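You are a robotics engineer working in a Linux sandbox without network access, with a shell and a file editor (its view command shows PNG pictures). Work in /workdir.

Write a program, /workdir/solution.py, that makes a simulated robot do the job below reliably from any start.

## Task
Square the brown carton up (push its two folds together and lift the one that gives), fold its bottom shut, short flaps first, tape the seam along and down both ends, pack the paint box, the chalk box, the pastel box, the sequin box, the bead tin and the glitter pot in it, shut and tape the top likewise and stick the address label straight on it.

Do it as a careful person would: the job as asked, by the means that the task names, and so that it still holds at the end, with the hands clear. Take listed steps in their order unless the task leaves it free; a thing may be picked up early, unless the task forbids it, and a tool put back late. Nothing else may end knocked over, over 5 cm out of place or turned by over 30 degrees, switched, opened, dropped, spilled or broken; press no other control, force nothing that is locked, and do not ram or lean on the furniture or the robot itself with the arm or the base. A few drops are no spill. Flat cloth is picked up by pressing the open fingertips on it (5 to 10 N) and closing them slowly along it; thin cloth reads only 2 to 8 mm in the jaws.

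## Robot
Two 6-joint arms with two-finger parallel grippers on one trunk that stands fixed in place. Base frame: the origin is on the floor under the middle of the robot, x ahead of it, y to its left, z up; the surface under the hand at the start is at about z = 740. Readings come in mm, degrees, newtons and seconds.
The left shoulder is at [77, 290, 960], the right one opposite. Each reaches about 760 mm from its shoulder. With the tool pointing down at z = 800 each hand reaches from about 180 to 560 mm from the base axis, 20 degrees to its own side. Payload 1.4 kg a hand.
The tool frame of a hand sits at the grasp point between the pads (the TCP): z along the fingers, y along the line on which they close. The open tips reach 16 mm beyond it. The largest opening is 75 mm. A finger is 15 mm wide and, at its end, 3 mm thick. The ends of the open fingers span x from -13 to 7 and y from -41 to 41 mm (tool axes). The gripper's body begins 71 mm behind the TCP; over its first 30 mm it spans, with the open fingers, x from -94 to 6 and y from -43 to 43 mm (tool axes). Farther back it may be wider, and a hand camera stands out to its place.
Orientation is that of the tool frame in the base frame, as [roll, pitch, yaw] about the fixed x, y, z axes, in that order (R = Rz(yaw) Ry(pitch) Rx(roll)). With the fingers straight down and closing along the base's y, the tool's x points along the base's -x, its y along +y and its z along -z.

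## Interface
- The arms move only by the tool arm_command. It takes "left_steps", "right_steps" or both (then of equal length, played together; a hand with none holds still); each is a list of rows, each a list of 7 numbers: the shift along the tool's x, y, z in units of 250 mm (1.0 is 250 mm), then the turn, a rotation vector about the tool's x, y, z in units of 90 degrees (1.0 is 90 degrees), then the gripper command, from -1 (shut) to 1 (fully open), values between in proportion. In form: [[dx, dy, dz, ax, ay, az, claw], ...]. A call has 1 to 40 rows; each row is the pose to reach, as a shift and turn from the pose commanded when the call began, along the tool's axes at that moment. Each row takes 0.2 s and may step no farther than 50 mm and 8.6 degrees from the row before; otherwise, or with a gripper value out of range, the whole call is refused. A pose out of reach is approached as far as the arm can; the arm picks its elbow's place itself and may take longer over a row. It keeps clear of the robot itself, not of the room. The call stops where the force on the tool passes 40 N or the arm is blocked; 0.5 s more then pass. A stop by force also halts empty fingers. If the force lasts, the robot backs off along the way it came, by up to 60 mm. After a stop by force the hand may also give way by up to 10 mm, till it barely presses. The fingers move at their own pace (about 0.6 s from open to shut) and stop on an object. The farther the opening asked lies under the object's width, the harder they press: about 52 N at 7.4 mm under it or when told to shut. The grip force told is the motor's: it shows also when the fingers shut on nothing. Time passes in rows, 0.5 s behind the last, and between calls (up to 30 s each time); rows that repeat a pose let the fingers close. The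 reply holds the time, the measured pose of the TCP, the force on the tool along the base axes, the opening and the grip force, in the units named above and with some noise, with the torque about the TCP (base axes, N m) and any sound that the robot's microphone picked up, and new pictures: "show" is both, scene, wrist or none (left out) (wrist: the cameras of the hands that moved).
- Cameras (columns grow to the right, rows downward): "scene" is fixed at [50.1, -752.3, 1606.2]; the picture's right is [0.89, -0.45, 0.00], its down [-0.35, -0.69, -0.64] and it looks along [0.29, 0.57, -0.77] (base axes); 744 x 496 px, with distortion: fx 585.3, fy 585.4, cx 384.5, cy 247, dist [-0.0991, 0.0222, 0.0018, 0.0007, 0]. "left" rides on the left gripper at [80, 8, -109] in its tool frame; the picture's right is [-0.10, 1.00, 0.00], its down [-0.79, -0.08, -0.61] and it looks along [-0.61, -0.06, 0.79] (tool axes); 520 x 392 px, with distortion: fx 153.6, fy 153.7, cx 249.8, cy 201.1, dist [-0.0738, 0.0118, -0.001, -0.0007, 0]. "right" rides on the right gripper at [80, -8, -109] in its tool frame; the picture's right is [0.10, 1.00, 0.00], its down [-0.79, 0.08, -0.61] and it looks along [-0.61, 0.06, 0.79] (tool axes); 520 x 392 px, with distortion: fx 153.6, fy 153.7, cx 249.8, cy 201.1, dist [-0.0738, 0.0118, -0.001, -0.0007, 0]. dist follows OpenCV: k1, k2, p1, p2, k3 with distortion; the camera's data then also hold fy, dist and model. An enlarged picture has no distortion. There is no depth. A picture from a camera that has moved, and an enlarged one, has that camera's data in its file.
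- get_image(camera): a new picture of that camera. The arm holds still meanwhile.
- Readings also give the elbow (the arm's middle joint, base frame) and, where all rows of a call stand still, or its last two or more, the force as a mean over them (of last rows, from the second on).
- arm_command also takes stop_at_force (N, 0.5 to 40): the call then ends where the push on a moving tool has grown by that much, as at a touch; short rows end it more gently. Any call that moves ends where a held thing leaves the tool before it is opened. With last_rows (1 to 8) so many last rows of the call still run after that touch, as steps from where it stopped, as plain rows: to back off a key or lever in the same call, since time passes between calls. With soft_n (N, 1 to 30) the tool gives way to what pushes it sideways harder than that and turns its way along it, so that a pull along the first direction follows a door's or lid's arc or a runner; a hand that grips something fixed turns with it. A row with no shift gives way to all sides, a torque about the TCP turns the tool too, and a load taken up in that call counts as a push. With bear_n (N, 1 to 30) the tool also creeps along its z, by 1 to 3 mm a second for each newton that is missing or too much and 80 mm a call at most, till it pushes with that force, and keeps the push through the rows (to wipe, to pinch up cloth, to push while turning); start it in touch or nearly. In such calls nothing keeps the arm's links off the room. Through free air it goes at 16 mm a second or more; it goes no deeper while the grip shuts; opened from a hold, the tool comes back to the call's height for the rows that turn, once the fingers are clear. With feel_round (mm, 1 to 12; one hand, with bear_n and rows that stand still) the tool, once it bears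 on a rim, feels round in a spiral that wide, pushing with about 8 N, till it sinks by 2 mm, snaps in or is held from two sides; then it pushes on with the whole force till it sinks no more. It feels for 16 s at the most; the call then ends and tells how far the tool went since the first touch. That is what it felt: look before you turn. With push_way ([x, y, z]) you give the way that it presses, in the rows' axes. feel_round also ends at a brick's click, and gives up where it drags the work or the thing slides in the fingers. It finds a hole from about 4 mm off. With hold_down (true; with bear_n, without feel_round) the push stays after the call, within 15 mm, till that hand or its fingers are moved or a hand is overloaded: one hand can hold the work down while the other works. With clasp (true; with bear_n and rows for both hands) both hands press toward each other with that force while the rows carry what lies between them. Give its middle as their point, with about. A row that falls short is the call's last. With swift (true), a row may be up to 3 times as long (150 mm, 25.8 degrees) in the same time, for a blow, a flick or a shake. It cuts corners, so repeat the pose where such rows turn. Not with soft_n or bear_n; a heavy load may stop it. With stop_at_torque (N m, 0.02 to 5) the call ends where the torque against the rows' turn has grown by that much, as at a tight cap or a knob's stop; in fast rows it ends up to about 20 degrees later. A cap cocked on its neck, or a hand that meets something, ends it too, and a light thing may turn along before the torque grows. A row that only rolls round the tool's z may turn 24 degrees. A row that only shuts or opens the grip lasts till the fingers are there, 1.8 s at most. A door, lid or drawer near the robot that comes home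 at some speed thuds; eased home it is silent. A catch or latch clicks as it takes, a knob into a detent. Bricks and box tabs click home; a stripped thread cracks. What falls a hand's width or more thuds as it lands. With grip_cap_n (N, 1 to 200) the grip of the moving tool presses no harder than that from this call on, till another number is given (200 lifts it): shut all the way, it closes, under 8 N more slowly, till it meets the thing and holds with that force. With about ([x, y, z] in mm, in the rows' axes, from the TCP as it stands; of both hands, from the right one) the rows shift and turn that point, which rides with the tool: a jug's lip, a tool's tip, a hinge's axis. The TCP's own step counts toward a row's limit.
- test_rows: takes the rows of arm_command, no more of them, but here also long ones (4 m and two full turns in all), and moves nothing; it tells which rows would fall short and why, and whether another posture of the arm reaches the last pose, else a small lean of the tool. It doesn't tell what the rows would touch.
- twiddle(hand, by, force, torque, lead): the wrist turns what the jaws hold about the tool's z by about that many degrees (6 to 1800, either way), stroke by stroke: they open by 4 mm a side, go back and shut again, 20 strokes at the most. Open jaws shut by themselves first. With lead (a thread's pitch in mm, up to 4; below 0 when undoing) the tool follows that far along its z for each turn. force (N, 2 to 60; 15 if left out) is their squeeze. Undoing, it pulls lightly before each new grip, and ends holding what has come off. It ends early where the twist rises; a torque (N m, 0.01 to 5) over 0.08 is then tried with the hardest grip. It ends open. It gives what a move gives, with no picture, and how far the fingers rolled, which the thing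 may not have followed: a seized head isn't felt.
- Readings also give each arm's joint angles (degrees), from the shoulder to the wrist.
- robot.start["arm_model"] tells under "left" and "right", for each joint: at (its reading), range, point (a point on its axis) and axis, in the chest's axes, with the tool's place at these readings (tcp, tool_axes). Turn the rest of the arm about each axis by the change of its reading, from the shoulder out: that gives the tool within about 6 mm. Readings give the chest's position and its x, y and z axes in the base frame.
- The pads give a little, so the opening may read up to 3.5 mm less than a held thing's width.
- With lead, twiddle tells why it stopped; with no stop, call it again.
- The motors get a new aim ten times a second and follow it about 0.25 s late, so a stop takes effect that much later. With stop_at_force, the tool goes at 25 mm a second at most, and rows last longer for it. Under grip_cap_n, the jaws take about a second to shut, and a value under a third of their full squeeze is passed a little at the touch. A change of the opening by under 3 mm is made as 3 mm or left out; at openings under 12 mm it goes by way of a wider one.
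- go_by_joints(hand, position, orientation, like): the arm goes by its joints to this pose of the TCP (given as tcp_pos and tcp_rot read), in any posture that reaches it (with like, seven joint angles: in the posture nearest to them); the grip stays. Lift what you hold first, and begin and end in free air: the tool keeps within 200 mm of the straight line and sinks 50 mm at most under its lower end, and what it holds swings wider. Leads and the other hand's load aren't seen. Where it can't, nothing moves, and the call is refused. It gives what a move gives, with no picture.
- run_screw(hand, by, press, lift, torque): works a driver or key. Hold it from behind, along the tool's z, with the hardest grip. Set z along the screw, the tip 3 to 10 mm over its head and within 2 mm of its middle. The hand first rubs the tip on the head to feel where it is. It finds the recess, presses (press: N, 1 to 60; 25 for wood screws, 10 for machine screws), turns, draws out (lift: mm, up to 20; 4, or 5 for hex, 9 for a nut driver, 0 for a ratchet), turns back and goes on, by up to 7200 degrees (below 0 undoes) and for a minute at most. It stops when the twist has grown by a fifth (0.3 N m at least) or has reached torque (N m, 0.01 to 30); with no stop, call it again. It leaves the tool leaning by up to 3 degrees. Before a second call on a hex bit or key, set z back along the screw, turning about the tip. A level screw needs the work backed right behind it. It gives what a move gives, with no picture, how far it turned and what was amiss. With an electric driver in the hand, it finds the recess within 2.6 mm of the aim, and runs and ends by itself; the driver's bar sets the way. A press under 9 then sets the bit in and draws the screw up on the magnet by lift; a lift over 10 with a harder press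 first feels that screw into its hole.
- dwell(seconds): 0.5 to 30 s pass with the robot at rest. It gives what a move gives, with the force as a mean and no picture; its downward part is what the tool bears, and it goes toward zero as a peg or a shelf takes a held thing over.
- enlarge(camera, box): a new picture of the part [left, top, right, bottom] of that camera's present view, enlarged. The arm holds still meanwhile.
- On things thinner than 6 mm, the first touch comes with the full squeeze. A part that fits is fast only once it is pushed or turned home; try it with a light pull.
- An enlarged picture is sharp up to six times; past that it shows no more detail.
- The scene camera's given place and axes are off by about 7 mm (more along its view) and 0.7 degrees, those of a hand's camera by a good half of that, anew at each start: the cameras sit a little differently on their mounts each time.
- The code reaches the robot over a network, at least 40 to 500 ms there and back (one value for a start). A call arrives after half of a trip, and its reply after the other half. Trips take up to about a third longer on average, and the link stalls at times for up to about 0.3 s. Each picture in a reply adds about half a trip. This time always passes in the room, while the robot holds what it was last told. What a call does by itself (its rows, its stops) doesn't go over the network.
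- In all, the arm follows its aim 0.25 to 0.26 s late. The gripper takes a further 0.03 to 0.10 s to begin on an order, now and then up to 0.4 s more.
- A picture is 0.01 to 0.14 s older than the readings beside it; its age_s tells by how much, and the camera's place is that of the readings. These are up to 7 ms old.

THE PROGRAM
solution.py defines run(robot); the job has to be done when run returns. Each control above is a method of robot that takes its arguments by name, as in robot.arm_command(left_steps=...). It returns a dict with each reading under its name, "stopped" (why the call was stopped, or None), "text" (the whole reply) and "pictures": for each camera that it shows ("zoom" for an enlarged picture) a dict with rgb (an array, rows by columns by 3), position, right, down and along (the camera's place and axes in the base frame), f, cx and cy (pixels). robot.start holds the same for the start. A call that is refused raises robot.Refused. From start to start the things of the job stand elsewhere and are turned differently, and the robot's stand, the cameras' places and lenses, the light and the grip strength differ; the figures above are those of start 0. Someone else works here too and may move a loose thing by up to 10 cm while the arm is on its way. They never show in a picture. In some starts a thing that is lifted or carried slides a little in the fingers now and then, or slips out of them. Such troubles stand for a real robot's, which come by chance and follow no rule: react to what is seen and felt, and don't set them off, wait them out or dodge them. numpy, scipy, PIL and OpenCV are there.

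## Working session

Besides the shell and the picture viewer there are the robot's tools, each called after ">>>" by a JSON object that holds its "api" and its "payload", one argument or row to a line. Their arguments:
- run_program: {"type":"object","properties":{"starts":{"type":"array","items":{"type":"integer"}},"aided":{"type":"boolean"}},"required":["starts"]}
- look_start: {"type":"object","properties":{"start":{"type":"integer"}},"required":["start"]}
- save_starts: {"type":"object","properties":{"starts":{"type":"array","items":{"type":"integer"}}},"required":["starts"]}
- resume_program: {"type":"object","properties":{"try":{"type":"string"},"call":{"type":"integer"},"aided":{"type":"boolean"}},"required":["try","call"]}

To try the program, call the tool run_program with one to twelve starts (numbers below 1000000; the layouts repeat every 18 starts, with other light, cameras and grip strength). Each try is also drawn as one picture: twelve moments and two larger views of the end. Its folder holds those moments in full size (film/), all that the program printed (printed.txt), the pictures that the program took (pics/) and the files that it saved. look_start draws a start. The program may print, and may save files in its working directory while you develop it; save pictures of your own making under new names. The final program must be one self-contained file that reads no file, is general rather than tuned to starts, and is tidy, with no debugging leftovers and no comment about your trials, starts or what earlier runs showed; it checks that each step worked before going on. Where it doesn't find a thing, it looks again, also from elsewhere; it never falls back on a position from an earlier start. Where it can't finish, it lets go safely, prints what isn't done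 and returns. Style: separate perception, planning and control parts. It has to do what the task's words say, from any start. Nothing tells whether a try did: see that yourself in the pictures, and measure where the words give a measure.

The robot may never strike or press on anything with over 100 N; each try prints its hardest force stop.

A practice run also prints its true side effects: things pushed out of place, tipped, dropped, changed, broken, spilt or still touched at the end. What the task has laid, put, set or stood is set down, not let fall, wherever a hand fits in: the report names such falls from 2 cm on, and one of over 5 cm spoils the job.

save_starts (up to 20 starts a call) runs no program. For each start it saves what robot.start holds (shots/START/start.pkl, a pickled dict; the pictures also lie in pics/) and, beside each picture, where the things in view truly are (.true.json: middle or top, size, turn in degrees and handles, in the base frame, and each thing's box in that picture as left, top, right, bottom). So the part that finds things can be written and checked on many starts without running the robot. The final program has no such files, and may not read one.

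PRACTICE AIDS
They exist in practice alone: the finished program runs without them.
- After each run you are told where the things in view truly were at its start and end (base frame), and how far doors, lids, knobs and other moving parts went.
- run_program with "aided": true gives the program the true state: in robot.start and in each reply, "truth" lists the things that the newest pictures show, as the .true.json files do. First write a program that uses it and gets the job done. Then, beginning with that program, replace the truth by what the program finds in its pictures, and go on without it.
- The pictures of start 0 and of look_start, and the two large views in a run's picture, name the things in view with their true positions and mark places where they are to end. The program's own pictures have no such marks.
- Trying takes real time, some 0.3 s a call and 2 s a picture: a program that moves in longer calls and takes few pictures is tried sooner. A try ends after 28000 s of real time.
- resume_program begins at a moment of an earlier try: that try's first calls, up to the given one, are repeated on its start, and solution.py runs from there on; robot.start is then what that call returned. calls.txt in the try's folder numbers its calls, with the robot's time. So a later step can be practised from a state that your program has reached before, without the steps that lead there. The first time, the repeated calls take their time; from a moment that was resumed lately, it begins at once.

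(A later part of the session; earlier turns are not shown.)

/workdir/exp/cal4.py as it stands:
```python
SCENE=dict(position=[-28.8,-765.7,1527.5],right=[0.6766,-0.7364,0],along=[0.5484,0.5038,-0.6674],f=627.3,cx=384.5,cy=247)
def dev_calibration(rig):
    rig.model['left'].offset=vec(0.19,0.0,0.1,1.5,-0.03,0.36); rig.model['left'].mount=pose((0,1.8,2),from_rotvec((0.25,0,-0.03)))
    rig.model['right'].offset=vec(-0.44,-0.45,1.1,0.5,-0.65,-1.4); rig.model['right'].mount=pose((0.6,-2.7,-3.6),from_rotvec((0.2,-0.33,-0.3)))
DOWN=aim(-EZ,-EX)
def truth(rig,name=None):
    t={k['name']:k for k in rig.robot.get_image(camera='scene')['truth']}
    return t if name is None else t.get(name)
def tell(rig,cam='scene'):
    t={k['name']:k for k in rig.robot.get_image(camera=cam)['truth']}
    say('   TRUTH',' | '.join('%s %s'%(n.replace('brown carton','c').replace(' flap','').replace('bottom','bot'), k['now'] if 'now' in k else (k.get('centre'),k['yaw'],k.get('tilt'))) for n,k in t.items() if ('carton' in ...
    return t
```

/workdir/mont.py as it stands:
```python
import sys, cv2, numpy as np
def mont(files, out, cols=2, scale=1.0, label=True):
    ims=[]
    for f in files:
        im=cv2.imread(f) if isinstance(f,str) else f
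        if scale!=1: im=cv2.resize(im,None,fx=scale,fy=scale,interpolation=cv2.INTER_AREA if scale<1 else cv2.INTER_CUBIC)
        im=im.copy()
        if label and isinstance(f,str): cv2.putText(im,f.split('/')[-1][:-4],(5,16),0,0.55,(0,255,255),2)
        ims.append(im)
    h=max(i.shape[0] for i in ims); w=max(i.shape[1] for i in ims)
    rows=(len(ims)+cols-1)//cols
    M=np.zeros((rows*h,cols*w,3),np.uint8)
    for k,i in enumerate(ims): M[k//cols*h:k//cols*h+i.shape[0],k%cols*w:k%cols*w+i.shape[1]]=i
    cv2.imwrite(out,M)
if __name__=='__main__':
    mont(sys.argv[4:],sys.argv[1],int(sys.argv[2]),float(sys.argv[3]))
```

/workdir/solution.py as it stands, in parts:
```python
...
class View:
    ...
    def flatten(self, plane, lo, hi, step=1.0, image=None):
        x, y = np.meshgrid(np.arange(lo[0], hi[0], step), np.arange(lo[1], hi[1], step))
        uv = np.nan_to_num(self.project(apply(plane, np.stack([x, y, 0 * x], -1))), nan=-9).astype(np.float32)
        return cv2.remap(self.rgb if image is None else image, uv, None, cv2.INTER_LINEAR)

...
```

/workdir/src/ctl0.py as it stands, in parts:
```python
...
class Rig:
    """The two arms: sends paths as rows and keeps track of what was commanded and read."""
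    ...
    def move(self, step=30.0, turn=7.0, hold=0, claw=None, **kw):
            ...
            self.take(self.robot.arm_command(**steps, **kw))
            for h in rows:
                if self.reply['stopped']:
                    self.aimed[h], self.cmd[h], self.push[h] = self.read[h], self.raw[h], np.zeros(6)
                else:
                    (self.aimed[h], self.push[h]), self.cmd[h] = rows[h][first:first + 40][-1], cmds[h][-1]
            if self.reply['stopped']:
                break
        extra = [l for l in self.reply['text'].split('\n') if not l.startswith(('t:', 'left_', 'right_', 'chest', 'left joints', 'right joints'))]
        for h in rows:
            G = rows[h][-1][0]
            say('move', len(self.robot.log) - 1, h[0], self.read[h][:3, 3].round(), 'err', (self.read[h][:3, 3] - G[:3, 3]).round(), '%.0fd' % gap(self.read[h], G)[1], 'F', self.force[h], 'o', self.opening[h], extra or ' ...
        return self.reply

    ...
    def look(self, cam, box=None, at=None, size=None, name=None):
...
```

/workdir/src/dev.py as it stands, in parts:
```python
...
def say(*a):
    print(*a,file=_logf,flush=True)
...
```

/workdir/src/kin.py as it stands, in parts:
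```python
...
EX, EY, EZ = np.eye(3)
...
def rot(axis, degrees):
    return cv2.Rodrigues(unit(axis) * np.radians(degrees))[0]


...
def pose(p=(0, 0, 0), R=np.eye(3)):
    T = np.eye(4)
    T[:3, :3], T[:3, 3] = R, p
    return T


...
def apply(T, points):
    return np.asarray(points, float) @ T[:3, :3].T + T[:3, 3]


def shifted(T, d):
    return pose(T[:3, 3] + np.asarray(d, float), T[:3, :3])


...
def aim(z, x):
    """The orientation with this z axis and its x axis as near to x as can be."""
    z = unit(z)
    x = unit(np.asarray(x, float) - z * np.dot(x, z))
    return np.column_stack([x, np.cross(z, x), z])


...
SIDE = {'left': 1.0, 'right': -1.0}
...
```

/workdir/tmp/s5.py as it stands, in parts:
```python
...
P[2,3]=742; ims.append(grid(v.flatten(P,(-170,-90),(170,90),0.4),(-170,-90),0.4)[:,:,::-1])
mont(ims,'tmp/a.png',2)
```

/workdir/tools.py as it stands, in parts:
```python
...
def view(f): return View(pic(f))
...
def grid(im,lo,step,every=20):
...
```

```bash
cd /workdir; W=150 ./show
```

```text
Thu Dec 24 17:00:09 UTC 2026
move 3 l [487.  80. 776.] err [ 2. -0.  4.] 0d F [ 0.6 -0.4  1.8] o 0.0 
move 3 r [ 330. -360.  779.] err [-0. -0.  1.] 0d F [-2.4  0.2  2.2] o 0.0 
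move 4 l [481.  82. 752.] err [-3.  6.  0.] 2d F [-0.9  2.1  5.2] o 0.0 
move 4 r [ 331. -358.  752.] err [-1. -2. -1.] 1d F [ 0.6 -1.4  1.8] o 0.0 
move 5 l [478.  66. 758.] err [-2.  0.  6.] 1d F [-0.1  1.2  1.4] o 0.0 ['stops so far: 1, the hardest at 40 N', 'stopped in row 7 (left hand): the fo
move 5 r [ 330. -343.  754.] err [-6.  2. -2.] 1d F [-0.7 -1.3 -1.2] o 0.0 ['stops so far: 1, the hardest at 40 N', 'stopped in row 7 (left hand): the
[ -2.2 123.5   5.8] [  -6.3 -293.8    0.6]
move 6 l [475.  63. 753.] err [-5. -3.  1.] 1d F [0.7 4.6 4.5] o 0.0 ['stops so far: 1, the hardest at 40 N']
move 6 r [ 336. -338.  794.] err [-1.  5.  1.] 2d F [-2.3 -4.6 -1.6] o 0.0 ['stops so far: 1, the hardest at 40 N']
   TRUTH c ([445.0, -57.0, 753.0], -110.0, 6) | c left wall 2.0 | c right wall 2.0 | c left bot 0.0 | c back wall 178.0 | c left top 0.0 | c right bot
move 8 l [474.  58. 755.] err [-6. -7.  3.] 2d F [ 7.3 13.7  2.8] o 0.0 ['stops so far: 1, the hardest at 40 N']
move 8 r [ 337. -336.  798.] err [0. 7. 5.] 3d F [ -5.3 -13.6   0.5] o 0.0 ['stops so far: 1, the hardest at 40 N']
15 [ -3.9 114.7   2.7] [  -2.3 -284.3   45.4]
   TRUTH c ([445.0, -57.0, 754.0], -110.0, 6) | c left wall 2.0 | c right wall 2.0 | c left bot 0.0 | c back wall 178.0 | c left top 0.0 | c right bot
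move 10 l [473.  56. 755.] err [-7. -9.  3.] 2d F [ 4.3 18.5  3.6] o 0.0 ['stops so far: 1, the hardest at 40 N']
move 10 r [ 338. -335.  799.] err [1. 8. 6.] 3d F [ -6.2 -18.2   1.2] o 0.0 ['stops so far: 1, the hardest at 40 N']
20 [ -4.1 112.4   3.3] [  -1.6 -283.1   46. ]
   TRUTH c ([446.0, -58.0, 755.0], -110.0, 6) | c left wall 2.1 | c right wall 2.1 | c left bot 0.0 | c back wall 177.9 | c left top 0.0 | c right bot
move 12 l [472.  55. 756.] err [ -8. -11.   4.] 3d F [ 6.5 21.8  3.1] o 0.0 ['stops so far: 1, the hardest at 40 N']
move 12 r [ 338. -334.  800.] err [1. 9. 6.] 3d F [ -8.6 -20.3   1.9] o 0.0 ['stops so far: 1, the hardest at 40 N']
25 [ -3.9 110.2   3.9] [  -2.  -282.3   47. ]
   TRUTH c ([446.0, -58.0, 755.0], -110.0, 6) | c left wall 2.1 | c right wall 2.1 | c left bot 0.0 | c back wall 177.9 | c left top 0.0 | c right bot
move 14 l [379. -31. 785.] err [-100.  -96.   33.] 28d F [ 0.8  0.6 -1.6] o 0.0 ['stops so far: 1, the hardest at 40 N']
move 14 r [ 339. -260.  847.] err [ 2. 83. 54.] 27d F [-0.7 -1.   0.9] o 0.0 ['stops so far: 1, the hardest at 40 N']
30 [-66.2  -6.4  37. ] [ -27.8 -208.3   99.1]
   TRUTH c ([362.0, -162.0, 761.0], -101.0, 9) | c right wall 120.3 | c left wall 120.3 | c right top 0.1 | c right bot -0.4 | c left top 0.1 | c left
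move 19 l [406.   1. 762.] err [-74. -65.  10.] 19d F [ 0.7  0.4 -0.8] o 0.0 ['stops so far: 1, the hardest at 40 N']
move 19 r [ 338. -278.  834.] err [-2. 55. 29.] 17d F [-1.2  1.2 -0.1] o 0.0 ['stops so far: 1, the hardest at 40 N']
   TRUTH c ([381.0, -129.0, 748.0], -105.0, 3) | c right wall 84.4 | c left wall 84.4 | c right top 0.1 | c right bot -0.4 | c left bot 0.3 | c left t
move 21 l [429.  25. 752.] err [-51. -40.   0.] 13d F [-3.7 -0.4  1.9] o 0.0 ['stops so far: 1, the hardest at 40 N']
move 21 r [ 344. -295.  842.] err [-1. 27. 11.] 8d F [ 1.2 -1.3 -1.2] o 0.0 ['stops so far: 1, the hardest at 40 N']
   TRUTH c ([389.0, -121.0, 742.0], -106.0, 0) | c right wall 67.7 | c right top 0.1 | c left wall 67.7 | c right bot -0.4 | c left top 0.1 | c back w
move 23 l [441.  36. 752.] err [-39. -29.  -0.] 10d F [ 0.3 -2.8  2.8] o 0.0 ['stops so far: 1, the hardest at 40 N']
move 23 r [ 353. -288.  868.] err [ 0. 10.  3.] 4d F [-0.6 -0.3 -2. ] o 0.0 ['stops so far: 1, the hardest at 40 N']
   TRUTH c ([396.0, -104.0, 742.0], -104.0, 0) | c right wall 67.4 | c left wall 67.4 | c right top 0.1 | c left top 0.1 | c right bot -0.4 | c back w
move 26 l [445.  41. 751.] err [-35. -24.  -1.] 9d F [-1.7 -2.2  3.5] o 0.0 ['stops so far: 1, the hardest at 40 N']
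move 26 r [ 363. -261.  890.] err [-1.  4. -1.] 2d F [ 0.5 -1.6 -1.7] o 0.0 ['stops so far: 1, the hardest at 40 N']
   TRUTH c ([401.0, -88.0, 742.0], -103.0, 0) | c right wall 75.1 | c left wall 75.1 | c left top 0.1 | c right top 0.1 | c right bot -0.4 | c back wa
move 28 l [446.  43. 751.] err [-34. -22.  -1.] 9d F [-3.5 -2.1  3.8] o 0.0 ['stops so far: 1, the hardest at 40 N']
move 28 r [ 377. -226.  908.] err [-1.  2.  1.] 1d F [ 0.4 -1.  -0.3] o 0.0 ['stops so far: 1, the hardest at 40 N']
   TRUTH c ([403.0, -86.0, 742.0], -103.0, 0) | c left wall 89.6 | c right wall 89.6 | c left top 0.1 | c right top 0.1 | c right bot -0.4 | c left bo
move 30 l [447.  44. 751.] err [-33. -21.  -1.] 8d F [-1.1 -2.4  3.9] o 0.0 ['stops so far: 1, the hardest at 40 N']
move 30 r [ 392. -186.  915.] err [-1.  1.  3.] 1d F [-0.3 -1.3 -0.1] o 0.0 ['stops so far: 1, the hardest at 40 N']
   TRUTH c ([403.0, -86.0, 742.0], -103.0, 0) | c left wall 103.4 | c right wall 103.4 | c left top 0.1 | c right top 0.1 | c left bot 0.3 | c back wa
move 32 l [449.  46. 751.] err [-31. -19.  -1.] 8d F [-2.  -1.9  4.2] o 0.0 ['stops so far: 1, the hardest at 40 N']
move 32 r [ 407. -145.  911.] err [-1.  2.  4.] 1d F [-0.7 -0.3  1.5] o 0.0 ['stops so far: 1, the hardest at 40 N']
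   TRUTH c ([398.0, -90.0, 742.0], -105.0, 0) | c left wall 112.3 | c left top 1.2 | c right wall 112.3 | c back wall 67.7 | c right top 0.1 | c back 
move 34 l [449.  46. 751.] err [-31. -19.  -1.] 8d F [-1.3 -1.6  3.8] o 0.0 ['stops so far: 1, the hardest at 40 N']
move 34 r [ 418. -120.  908.] err [ 1.  2. 13.] 2d F [-2.2 -1.5  3.1] o 0.0 ['stops so far: 1, the hardest at 40 N']
   TRUTH c ([398.0, -90.0, 742.0], -105.0, 0) | c left wall 113.6 | c left top 2.5 | c back wall 66.4 | c back top 0.0 | c right wall 113.6 | c right 
move 37 l [462.  55. 753.] err [-18. -10.   1.] 5d F [ 3.4 -0.8 -0.8] o 0.0 ['stops so far: 1, the hardest at 40 N']
move 37 r [ 385. -205.  928.] err [-1.  1.  2.] 1d F [ 1.6  0.6 -1.7] o 0.0 ['stops so far: 1, the hardest at 40 N']
   TRUTH c ([398.0, -90.0, 742.0], -105.0, 0) | c back wall 126.1 | c back top 0.0 | c left wall 53.9 | c left top 1.3 | c back bot 0.1 | c right wall
move 39 l [486.  92. 841.] err [ -4.  -1. -11.] 1d F [ 0.6 -0.2 -3. ] o 0.0 ['stops so far: 1, the hardest at 40 N']
move 39 r [ 356. -291.  958.] err [ 0. -0.  2.] 1d F [-1.1  2.2 -2. ] o 0.0 ['stops so far: 1, the hardest at 40 N']
   TRUTH c ([398.0, -90.0, 742.0], -105.0, 0) | c back wall 126.7 | c left top 1.3 | c left wall 53.3 | c back top 0.0 | c right wall 53.3 | c right t
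```

```bash
cd /workdir; python3 - <<'EOF'
s=open('src/ctl0.py').read()
s=s.replace("if not l.startswith(('t:',","if not l.startswith(('stops so far', 't:',")
open('src/ctl0.py','w').write(s)
s=open('exp/cal4.py').read()
i=s.index('def tell')
s=s[:i]+'''def tell(rig,cam='scene'):
    t={k['name']:k for k in rig.robot.get_image(camera=cam)['truth']}
    ab=lambda n:''.join(w[0] for w in n.split()[2:4]) or 'C'
    say('   TRUTH',' '.join('%s:%s'%(ab(n), round(k['now']) if 'now' in k else (k.get('centre'),k['yaw'],k.get('tilt'))) for n,k in sorted(t.items()) if ('carton' in n or 'gun' in n) and 'inside' not in n))
    return t
'''
open('exp/cal4.py','w').write(s)
EOF
cat > exp/e5.py <<'EOF'
def experiment(robot):
    rig=Rig(robot)
    C=pose((398,-90,740),rot(EZ,-105+90))   # x: tube axis to the top flaps, y: to the left
    a,u=C[:3,0],C[:3,1]
    def hand(h,y,z,tilt,x=0):
        s=SIDE[h]; R=aim(-EZ*np.cos(np.radians(tilt))-s*u*np.sin(np.radians(tilt))+a*(0.45 if s>0 else 0.1),-a)
        return pose(apply(C,(x,y,z))-R[:,2]*16,R)
    def wall(th,r=155,off=4):
        t=np.radians(th); return hand('right',-120-r*np.cos(t)-off*np.sin(t),r*np.sin(t)-off*np.cos(t),np.interp(th,[50,90,130,170],[65,55,35,10]))
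    for top in [140,152,165]:
        rig.move(left=hand('left',140,40,55),right=shifted(wall(45),(0,0,40)))
        rig.move(left=hand('left',124,4,55),right=wall(45),step=10)
        rig.move(right=[wall(t) for t in range(50,126,5)],step=10); tell(rig)
        rig.move(left=hand('left',200,10,55),right=wall(130),step=10);rig.move(left=hand('left',330,130,30))
        rig.move(right=[wall(t) for t in range(130,top+1,2)],step=10,hold=3); tell(rig)
        if top==152: rig.look('scene',at=apply(C,(0,0,60)),size=700)
        rig.move(right=[wall(t) for t in range(top,44,-5)],step=10); t=tell(rig)
        robot.dwell(seconds=10); t=tell(rig)
        c=t.get('brown carton')
        if c: C=pose((*c['centre'][:2],740),rot(EZ,c['yaw']+90)); a,u=C[:3,0],C[:3,1]
    rig.move(right=shifted(rig.aimed['right'],(0,-50,100)))
    robot.dwell(seconds=30); tell(rig);rig.look('scene',at=apply(C,(0,0,60)),size=700)
EOF
./b exp/e5.py
```

```text
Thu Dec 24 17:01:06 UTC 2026
```

>>> {"api": "resume_program", "payload": {
  "try": "008_start4",
  "call": 39,
  "aided": true
}}

```text
start 4: the program ran to its end; ended at 199 s after 43 calls; force stops 1, the hardest at 40 N; side effects: none; picture: runs/009_start4/film.png
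truly, at the start (base frame, mm): brown carton middle [441.0, -61.0, 742.0], turned -110.0 degrees; paint box middle [465.0, 187.0, 754.0], turned 158.0 degrees; brown carton inside top [400.0, -45.0, 828.0], turned -110.0 degrees; chalk box middle [345.0, 187.0, 751.0], turned -102.0 degrees; pastel box middle [447.0, 299.0, 750.0], turned -51.0 degrees; sequin box middle [589.0, 113.0, 752.0], turned 129.0 degrees; bead tin middle [569.0, 216.0, 752.0], turned -116.0 degrees; glitter pot middle [677.0, 190.0, 756.0], turned 167.0 degrees; address label middle [681.0, -525.0, 815.0], turned -95.0 degrees; wooden gift tray middle [350.0, 480.0, 755.0], turned -90.0 degrees; round tape measure middle [394.0, 658.0, 752.0], turned 90.0 degrees; brown carton back bottom flap middle [294.0, -187.0, 752.0], turned to 0.0 degrees (shut 90.0, open 0.0); ribbon roll middle [220.0, 658.0, 753.0], turned 90.0 degrees; needle case middle [451.0, 658.0, 763.0], turned 90.0 degrees; brown carton right bottom flap middle [285.0, -221.0, 745.0], turned to -0.0 degrees (shut 90.0, open 0.0); brown carton back wall middle [382.0, -220.0, 752.0], turned to 178.0 degrees (shut 90.0, open 0.0)
truly, at the end (base frame, mm): brown carton middle [449.0, 23.0, 742.0], turned -101.0 degrees; paint box middle [483.0, 230.0, 754.0], turned 148.0 degrees; brown carton inside top [405.0, 32.0, 828.0], turned -101.0 degrees; chalk box middle [356.0, 225.0, 751.0], turned -97.0 degrees; pastel box middle [451.0, 310.0, 750.0], turned -40.0 degrees; sequin box middle [610.0, 162.0, 752.0], turned 146.0 degrees; bead tin middle [569.0, 216.0, 752.0], turned -116.0 degrees; address label middle [681.0, -525.0, 815.0], turned -95.0 degrees; brown carton left wall middle [474.0, 147.0, 828.0], turned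 to 93.4 degrees (shut 90.0, open 0.0); brown carton left top flap middle [562.0, 129.0, 828.0], turned to 1.2 degrees (shut 90.0, open 0.0); brown carton left bottom flap middle [386.0, 164.0, 828.0], turned to 1.3 degrees (shut 90.0, open 0.0); red tape gun middle [446.0, -473.0, 769.0], turned 23.0 degrees; brown carton back wall middle [451.0, 33.0, 915.0], turned to 86.6 degrees (shut 90.0, open 0.0); brown carton right wall middle [426.0, -92.0, 829.0], turned to 93.4 degrees (shut 90.0, open 0.0); wooden gift tray middle [350.0, 480.0, 755.0], turned -90.0 degrees; brown carton right bottom flap middle [337.0, -74.0, 828.0], turned to -0.3 degrees (shut 90.0, open 0.0)
truly, parts that move: brown carton back bottom flap turns from 90 (shut) to 0 (open) degrees: 0 at the start, 0 to 0.1 on the way, 0.1 at the end; brown carton right bottom flap turns from 90 (shut) to 0 (open) degrees: -0 at the start, -0.4 to -0 on the way, -0.3 at the end; brown carton back wall turns from 90 (shut) to 0 (open) degrees: 178 at the start, 45 to 178 on the way, 86.6 at the end; brown carton left wall turns from 90 (shut) to 0 (open) degrees: 2 at the start, 2 to 135 on the way, 93.4 at the end; brown carton left top flap turns from 90 (shut) to 0 (open) degrees: 0 at the start, 0 to 2.5 on the way, 1.2 at the end; brown carton left bottom flap turns from 90 (shut) to 0 (open) degrees: 0 at the start, 0 to 2.4 on the way, 1.3 at the end; brown carton front top flap turns from 90 (shut) to 0 (open) degrees: 0 at the start, 0 to 1 on the way, 1 at the end; brown carton front bottom flap turns from 90 (shut) to 0 (open) degrees: 0 at the start, 0 to 0.7 on the way, 0.7 at the end
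```

```bash
cd /workdir; W=150 ./show 2 1 | grep -v '^move.* l '
```

```text
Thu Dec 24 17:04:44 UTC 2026
move 1 r [ 331. -327.  893.] err [-2.  1. -1.] 1d F [-2.2  4.8  0.9] o 0.0 
move 2 r [ 331. -328.  855.] err [-2. -0.  1.] 0d F [-2.1  5.   1.4] o 0.0 
move 3 r [ 384. -138.  884.] err [-1. -6.  2.] 1d F [-4.3 -2.2  0.4] o 0.0 
   TRUTH C:([398.0, -93.0, 744.0], -105.0, 1) bt:0 bw:55 lb:0 lt:1 lw:125 rb:0 rt:0 rw:125
move 5 r [ 387. -122.  877.] err [-1. -1.  3.] 0d F [-3.6 -2.6  1.4] o 0.0 
move 7 r [ 395. -100.  867.] err [ 1.  1. 10.] 2d F [-3.8 -2.5  2.3] o 0.0 
   TRUTH C:([403.0, -77.0, 742.0], -105.0, 0) bt:0 bw:45 fb:1 ft:1 lw:135 rb:0 rt:0 rw:135
move 9 r [ 333. -327.  855.] err [1. 1. 1.] 0d F [-0.8  1.8  0.6] o 0.0 
   TRUTH C:([403.0, -77.0, 742.0], -105.0, 0) lb:0 lt:1 lw:87 rb:0 rt:0 rw:87 g:([446.0, -473.0, 769.0], 23.0, 0)
   TRUTH C:([403.0, -77.0, 742.0], -105.0, 0) lb:0 lt:1 lw:87 rb:0 rt:0 rw:87 g:([446.0, -473.0, 769.0], 23.0, 0)
move 13 r [ 338. -315.  891.] err [ 0. -0. -2.] 0d F [ 0.2 -1.1 -1.3] o 0.0 
move 14 r [ 337. -316.  856.] err [-0. -1.  2.] 0d F [-0.6  0.5  0.6] o 0.0 
move 15 r [ 390. -125.  883.] err [ 0. -6.  1.] 1d F [-0.2 -1.9  0.5] o 0.0 
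   TRUTH C:([403.0, -84.0, 744.0], -104.0, 1) bt:0 bw:53 lb:0 lt:1 lw:127 rb:0 rt:0 rw:127
move 17 r [ 392. -109.  877.] err [-1. -1.  3.] 0d F [-2.2 -0.9  0.9] o 0.0 
move 19 r [415. -57. 867.] err [11. 11. 36.] 6d F [-2.7 -4.1 11.1] o 0.0 
   TRUTH C:([423.0, -36.0, 742.0], -103.0, 0) bt:0 bw:45 fb:1 ft:1 lw:135 rb:0 rt:0 rw:135
move 23 r [ 337. -310.  859.] err [-1.  1.  1.] 1d F [-1.   2.4  1.4] o 0.0 
   TRUTH C:([422.0, -36.0, 742.0], -104.0, 0) bw:88 lb:0 lt:1 lw:92 rb:0 rt:0 rw:92 g:([446.0, -473.0, 769.0], 23.0, 0)
   TRUTH C:([422.0, -36.0, 742.0], -104.0, 0) bw:88 lb:0 lt:1 lw:92 rb:0 rt:0 rw:92 g:([446.0, -473.0, 769.0], 23.0, 0)
move 27 r [ 361. -276.  892.] err [ 0. -1. -1.] 1d F [ 4.6 -5.2 -2.5] o 0.0 
move 28 r [ 360. -276.  856.] err [-1. -0.  2.] 0d F [-1.3  1.   0.8] o 0.0 
move 29 r [410. -83. 883.] err [-0. -5.  1.] 0d F [-2.7 -1.9  0.2] o 0.0 
   TRUTH C:([422.0, -41.0, 743.0], -103.0, 1) bt:0 bw:53 lb:0 lt:1 lw:127 rb:0 rt:0 rw:127
move 31 r [410. -68. 877.] err [-2. -1.  3.] 1d F [-2.3 -1.8 -0.3] o 0.0 
move 33 r [443.   3. 866.] err [17. 15. 64.] 9d F [-3.6 -6.3 17.9] o 0.0 
   TRUTH C:([451.0, 22.0, 742.0], -101.0, 0) bw:45 ft:1 lb:2 lt:1 lw:135 rb:0 rt:0 rw:135
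move 36 r [ 360. -274.  854.] err [-1.  1.  0.] 0d F [-1.  -1.  -0.2] o 0.0 
   TRUTH C:([449.0, 23.0, 742.0], -101.0, 0) bw:87 lb:1 lt:1 lw:93 rb:0 rt:0 rw:93 g:([446.0, -473.0, 769.0], 23.0, 0)
   TRUTH C:([449.0, 23.0, 742.0], -101.0, 0) bw:87 lb:1 lt:1 lw:93 rb:0 rt:0 rw:93 g:([446.0, -473.0, 769.0], 23.0, 0)
move 40 r [ 360. -322.  952.] err [-1.  3. -1.] 1d F [-2.8  4.5 -1.3] o 0.0 
   TRUTH C:([449.0, 23.0, 742.0], -101.0, 0) bw:87 lb:1 lt:1 lw:93 rb:0 rw:93 g:([446.0, -473.0, 769.0], 23.0, 0)
```

```bash
cd /workdir
cat > tmp/s7.py <<'EOF'
from tools import *
ims=[]
for i in range(18):
    v=view(f'shots/{i}/pics/000_scene')
    P=pose((0,0,745),np.array([[0,-1,0],[-1,0,0],[0,0,-1.]]))
    im=v.flatten(P,(-550,-850),(750,-50),2.7)
    im=grid(im,(-550,-850),2.7,100); cv2.putText(im,str(i),(30,40),0,0.8,(255,0,0),2)
    ims.append(im[:,:,::-1])
mont(ims,'tmp/a.png',4)
EOF
./py tmp/s7.py
```

```text
(no output)
```

View /workdir/tmp/a.png

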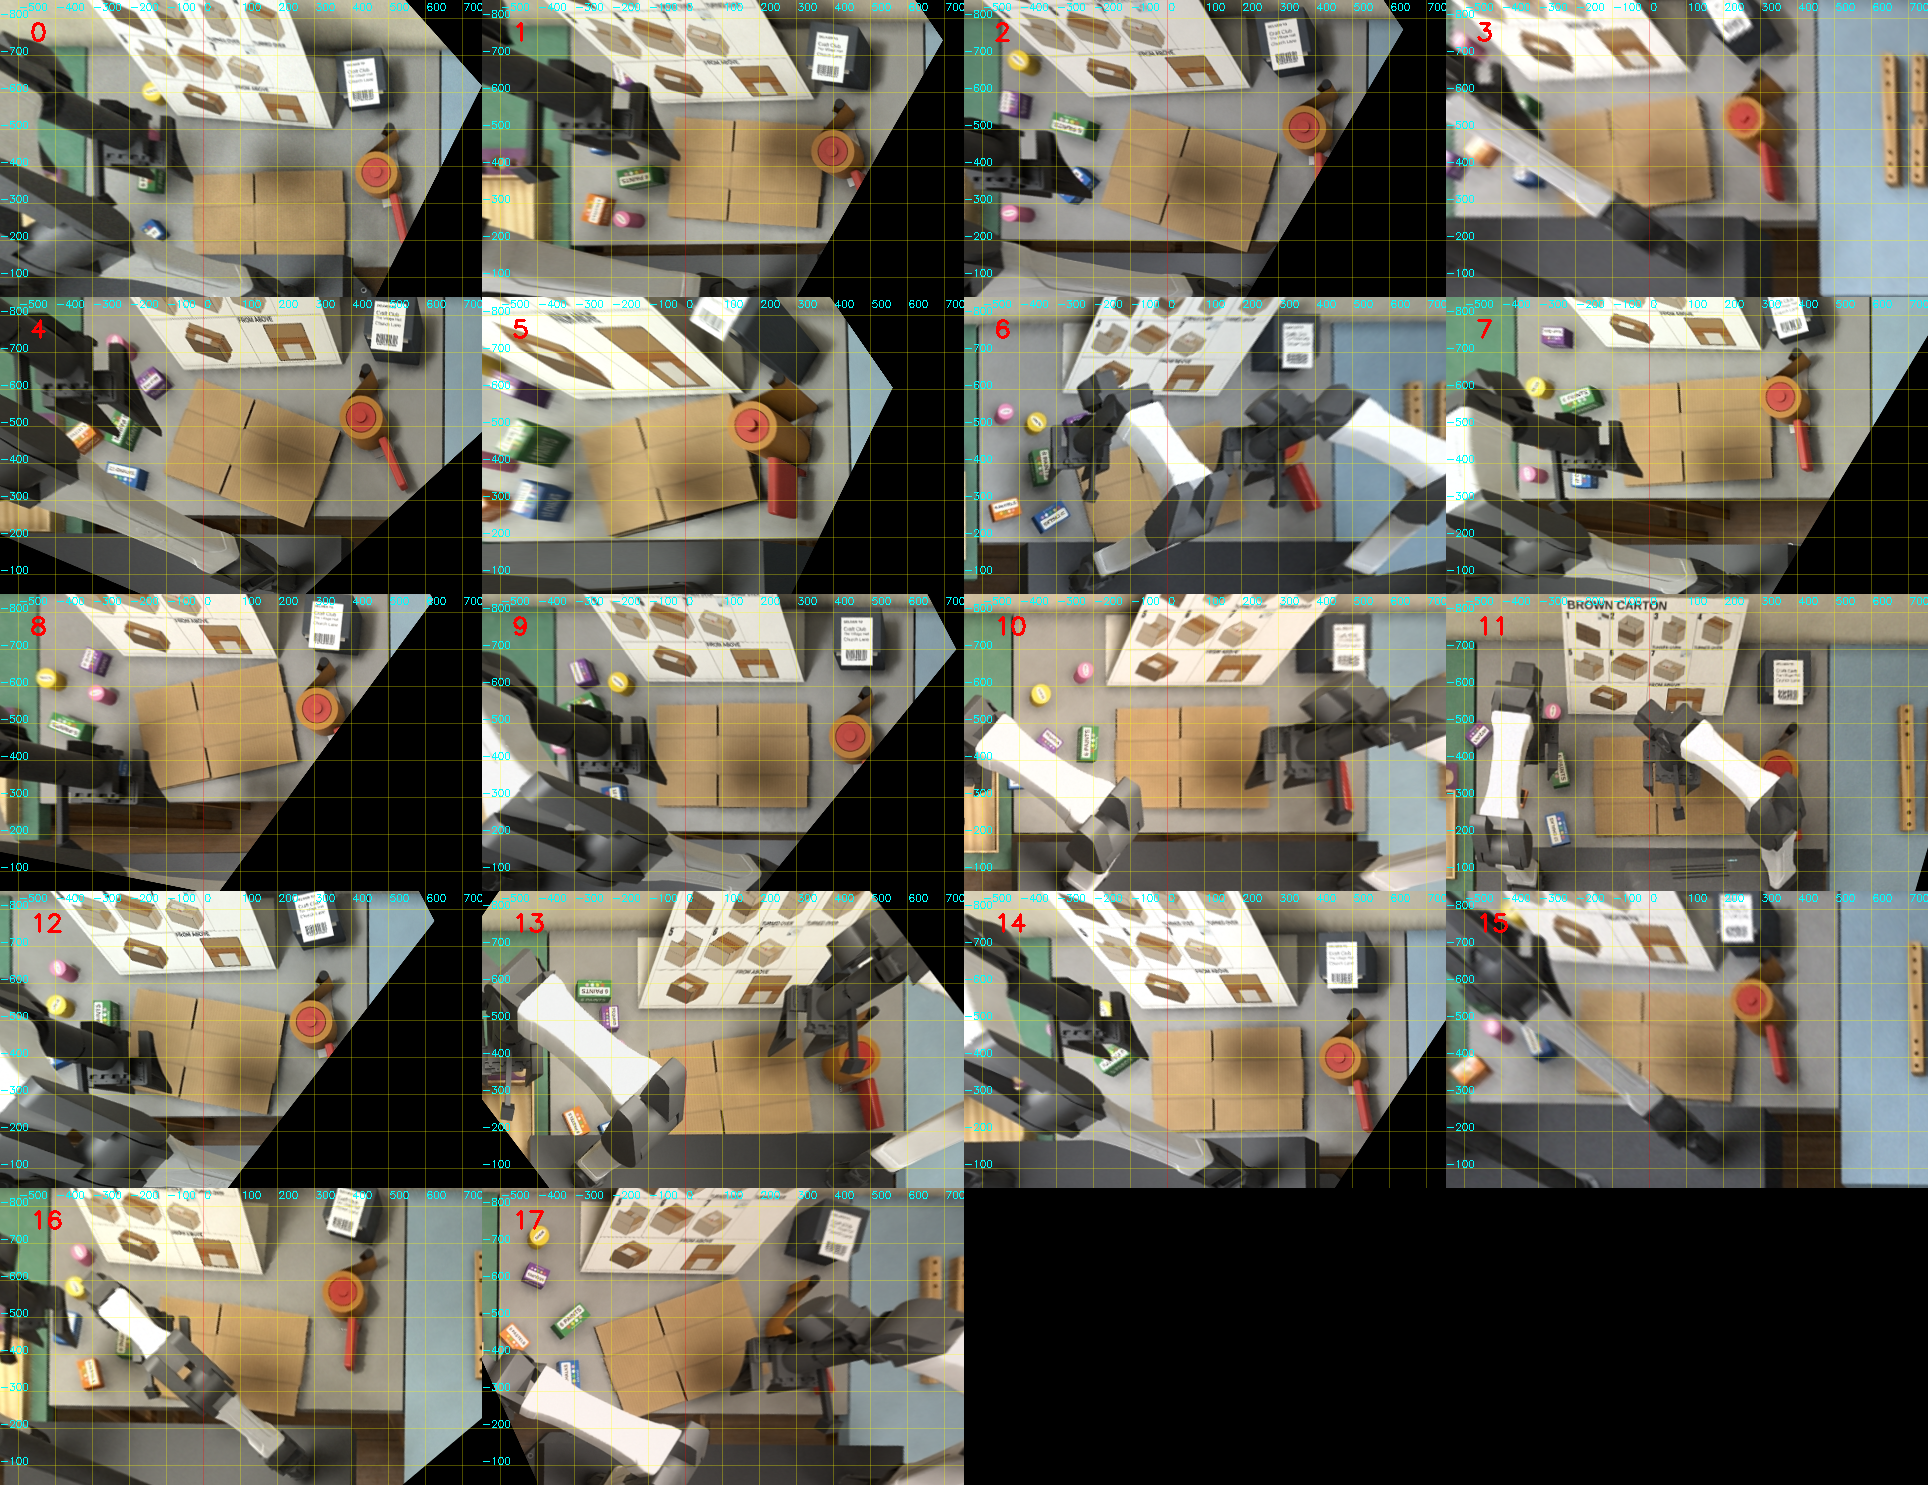

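```bash
cd /workdir; ls; cat src/kin.py; cat src/cam0.py
```

```text
__pycache__
b
build.sh
dry.py
exp
mont.py
pics
py
runs
shots
show
solution.py
src
start0
tmp
tools.py
import numpy as np
import cv2
from scipy.spatial.transform import Rotation, Slerp
from scipy.optimize import least_squares

# ------------------------------------------------------------------ geometry
EX, EY, EZ = np.eye(3)


def vec(*v):
    return np.array(v, float)


def unit(v):
    v = np.asarray(v, float)
    return v / np.linalg.norm(v)


def rot(axis, degrees):
    return cv2.Rodrigues(unit(axis) * np.radians(degrees))[0]


def rotvec(R):
    """Rotation vector in degrees."""
    return np.degrees(Rotation.from_matrix(R).as_rotvec())


def from_rotvec(degrees):
    return cv2.Rodrigues(np.radians(np.asarray(degrees, float)))[0]


def pose(p=(0, 0, 0), R=np.eye(3)):
    T = np.eye(4)
    T[:3, :3], T[:3, 3] = R, p
    return T


def inv(T):
    return pose(-T[:3, :3].T @ T[:3, 3], T[:3, :3].T)


def apply(T, points):
    return np.asarray(points, float) @ T[:3, :3].T + T[:3, 3]


def shifted(T, d):
    return pose(T[:3, 3] + np.asarray(d, float), T[:3, :3])


def about(point, axis, degrees):
    """The motion that turns round an axis through a point."""
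    R = rot(axis, degrees)
    return pose(np.asarray(point, float) - R @ point, R)


def aim(z, x):
    """The orientation with this z axis and its x axis as near to x as can be."""
    z = unit(z)
    x = unit(np.asarray(x, float) - z * np.dot(x, z))
    return np.column_stack([x, np.cross(z, x), z])


def between(A, B, s):
    turn = from_rotvec(s * rotvec(A[:3, :3].T @ B[:3, :3]))
    return pose(A[:3, 3] + s * (B[:3, 3] - A[:3, 3]), A[:3, :3] @ turn)


def gap(A, B):
    """Distance (mm) and angle (degrees) between two poses."""
    return np.linalg.norm(A[:3, 3] - B[:3, 3]), np.linalg.norm(rotvec(A[:3, :3].T @ B[:3, :3]))


def wrap(degrees, period=360.0):
    return (degrees + period / 2) % period - period / 2


def heading(v):
    return np.degrees(np.arctan2(v[1], v[0]))


# ---------------------------------------------------------------- kinematics
SIDE = {'left': 1.0, 'right': -1.0}
JOINT_RANGE = np.array([[-148, 173], [-88, 118], [2, 175], [-88, 88], [2, 178], [-118, 118]], float)
UPPER_ARM, FOREARM, WRIST = 264.0, vec(245.0, 0, 60.0), 74.0
HAND = vec(166.3, 0, -44.0)
TOOL_AXES = np.array([[0, 0, 1], [0, 1, 0], [-1, 0, 0]], float)


def link_frames(hand, q):
    """Frames of the six links and of the tool."""
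    s = SIDE[hand]
    steps = [pose((60, 300 * s, 960), rot(EZ, -s * q[0])), pose((20, 0, 0), rot(EY, q[1])),
             pose((0, 0, UPPER_ARM), rot(EY, q[2] - 90)), pose(FOREARM, rot(EY, q[3])),
             pose((WRIST, 0, 0), rot(EZ, s * (q[4] - 90))), pose(R=rot(EX, -s * q[5])), pose(HAND, TOOL_AXES)]
    frames = [steps[0]]
    for step in steps[1:]:
        frames.append(frames[-1] @ step)
    return frames


def forward(hand, q):
    return link_frames(hand, q)[-1]


def postures(hand, T):
    """All joint angles that give the tool this pose, whatever the joints' ranges."""
    s = SIDE[hand]
    R = T[:3, :3] @ TOOL_AXES.T
    w = T[:3, 3] - R @ HAND - vec(60, 300 * s, 960)
    found = []
    for turn in (0.0, 180.0):
        azimuth = wrap(heading(w) + turn)
        back = rot(EZ, -azimuth)
        M, centre = back @ R, back @ w
        pitch = np.degrees(np.arctan2(-M[2, 0], M[0, 0]))
        yaw = np.degrees(np.arcsin(np.clip(M[1, 0], -1, 1)))
        roll = np.degrees(np.arctan2(-M[1, 2], M[1, 1]))
        x = centre[0] - 20 - WRIST * np.cos(np.radians(pitch))
        z = centre[2] + WRIST * np.sin(np.radians(pitch))
        reach, fore = np.hypot(x, z), np.linalg.norm(FOREARM)
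        c = (reach ** 2 - UPPER_ARM ** 2 - fore ** 2) / (2 * UPPER_ARM * fore)
        if abs(c) > 1:
            continue
        bend = np.arccos(c)
        q2 = np.degrees(np.arctan2(x, z) - np.arctan2(fore * np.sin(bend), UPPER_ARM + fore * np.cos(bend)))
        q3 = np.degrees(bend + np.arctan2(FOREARM[2], FOREARM[0]))
        found.append(vec(-s * azimuth, wrap(q2), q3, wrap(pitch - q2 - q3 + 90), 90 + s * yaw, -s * roll))
    return found


def joint_margin(q):
    return min((q - JOINT_RANGE[:, 0]).min(), (JOINT_RANGE[:, 1] - q).min())


def inverse(hand, T):
    """The posture with the most room to the joints' ends, and that room in degrees."""
    found = postures(hand, T)
    if not found:
        return None, -180.0
    q = max(found, key=joint_margin)
    return q, joint_margin(q)

class View:
    """A picture with its camera."""

    def __init__(self, picture, T=None):
        self.rgb = np.asarray(picture['rgb'], np.uint8)
        self.K = np.array([[picture['f'], 0, picture['cx']], [0, picture.get('fy', picture['f']), picture['cy']], [0, 0, 1.0]])
        self.T = pose(picture['position'], aim(picture['along'], picture['right'])) if T is None else T
        if picture.get('dist') is not None:
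            self.rgb = cv2.undistort(self.rgb, self.K, np.asarray(picture['dist'], float))
        self.size = self.rgb.shape[1::-1]

    def project(self, points):
        c = apply(inv(self.T), points)
        z = np.where(c[..., 2:] > 1, c[..., 2:], np.nan)
        return c[..., :2] / z * self.K[[0, 1], [0, 1]] + self.K[:2, 2]

    def rays(self, pixels):
        xy = (np.asarray(pixels, float) - self.K[:2, 2]) / self.K[[0, 1], [0, 1]]
        return np.concatenate([xy, np.ones_like(xy[..., :1])], -1) @ self.T[:3, :3].T

    def on_plane(self, pixels, plane):
        d, o = self.rays(pixels), self.T[:3, 3]
        return o + d * (np.dot(plane[:3, 3] - o, plane[:3, 2]) / (d @ plane[:3, 2]))[..., None]

    def flatten(self, plane, lo, hi, step=1.0, image=None):
        x, y = np.meshgrid(np.arange(lo[0], hi[0], step), np.arange(lo[1], hi[1], step))
        uv = np.nan_to_num(self.project(apply(plane, np.stack([x, y, 0 * x], -1))), nan=-9).astype(np.float32)
        return cv2.remap(self.rgb if image is None else image, uv, None, cv2.INTER_LINEAR)

def level(z):
    return pose((0, 0, z))
```

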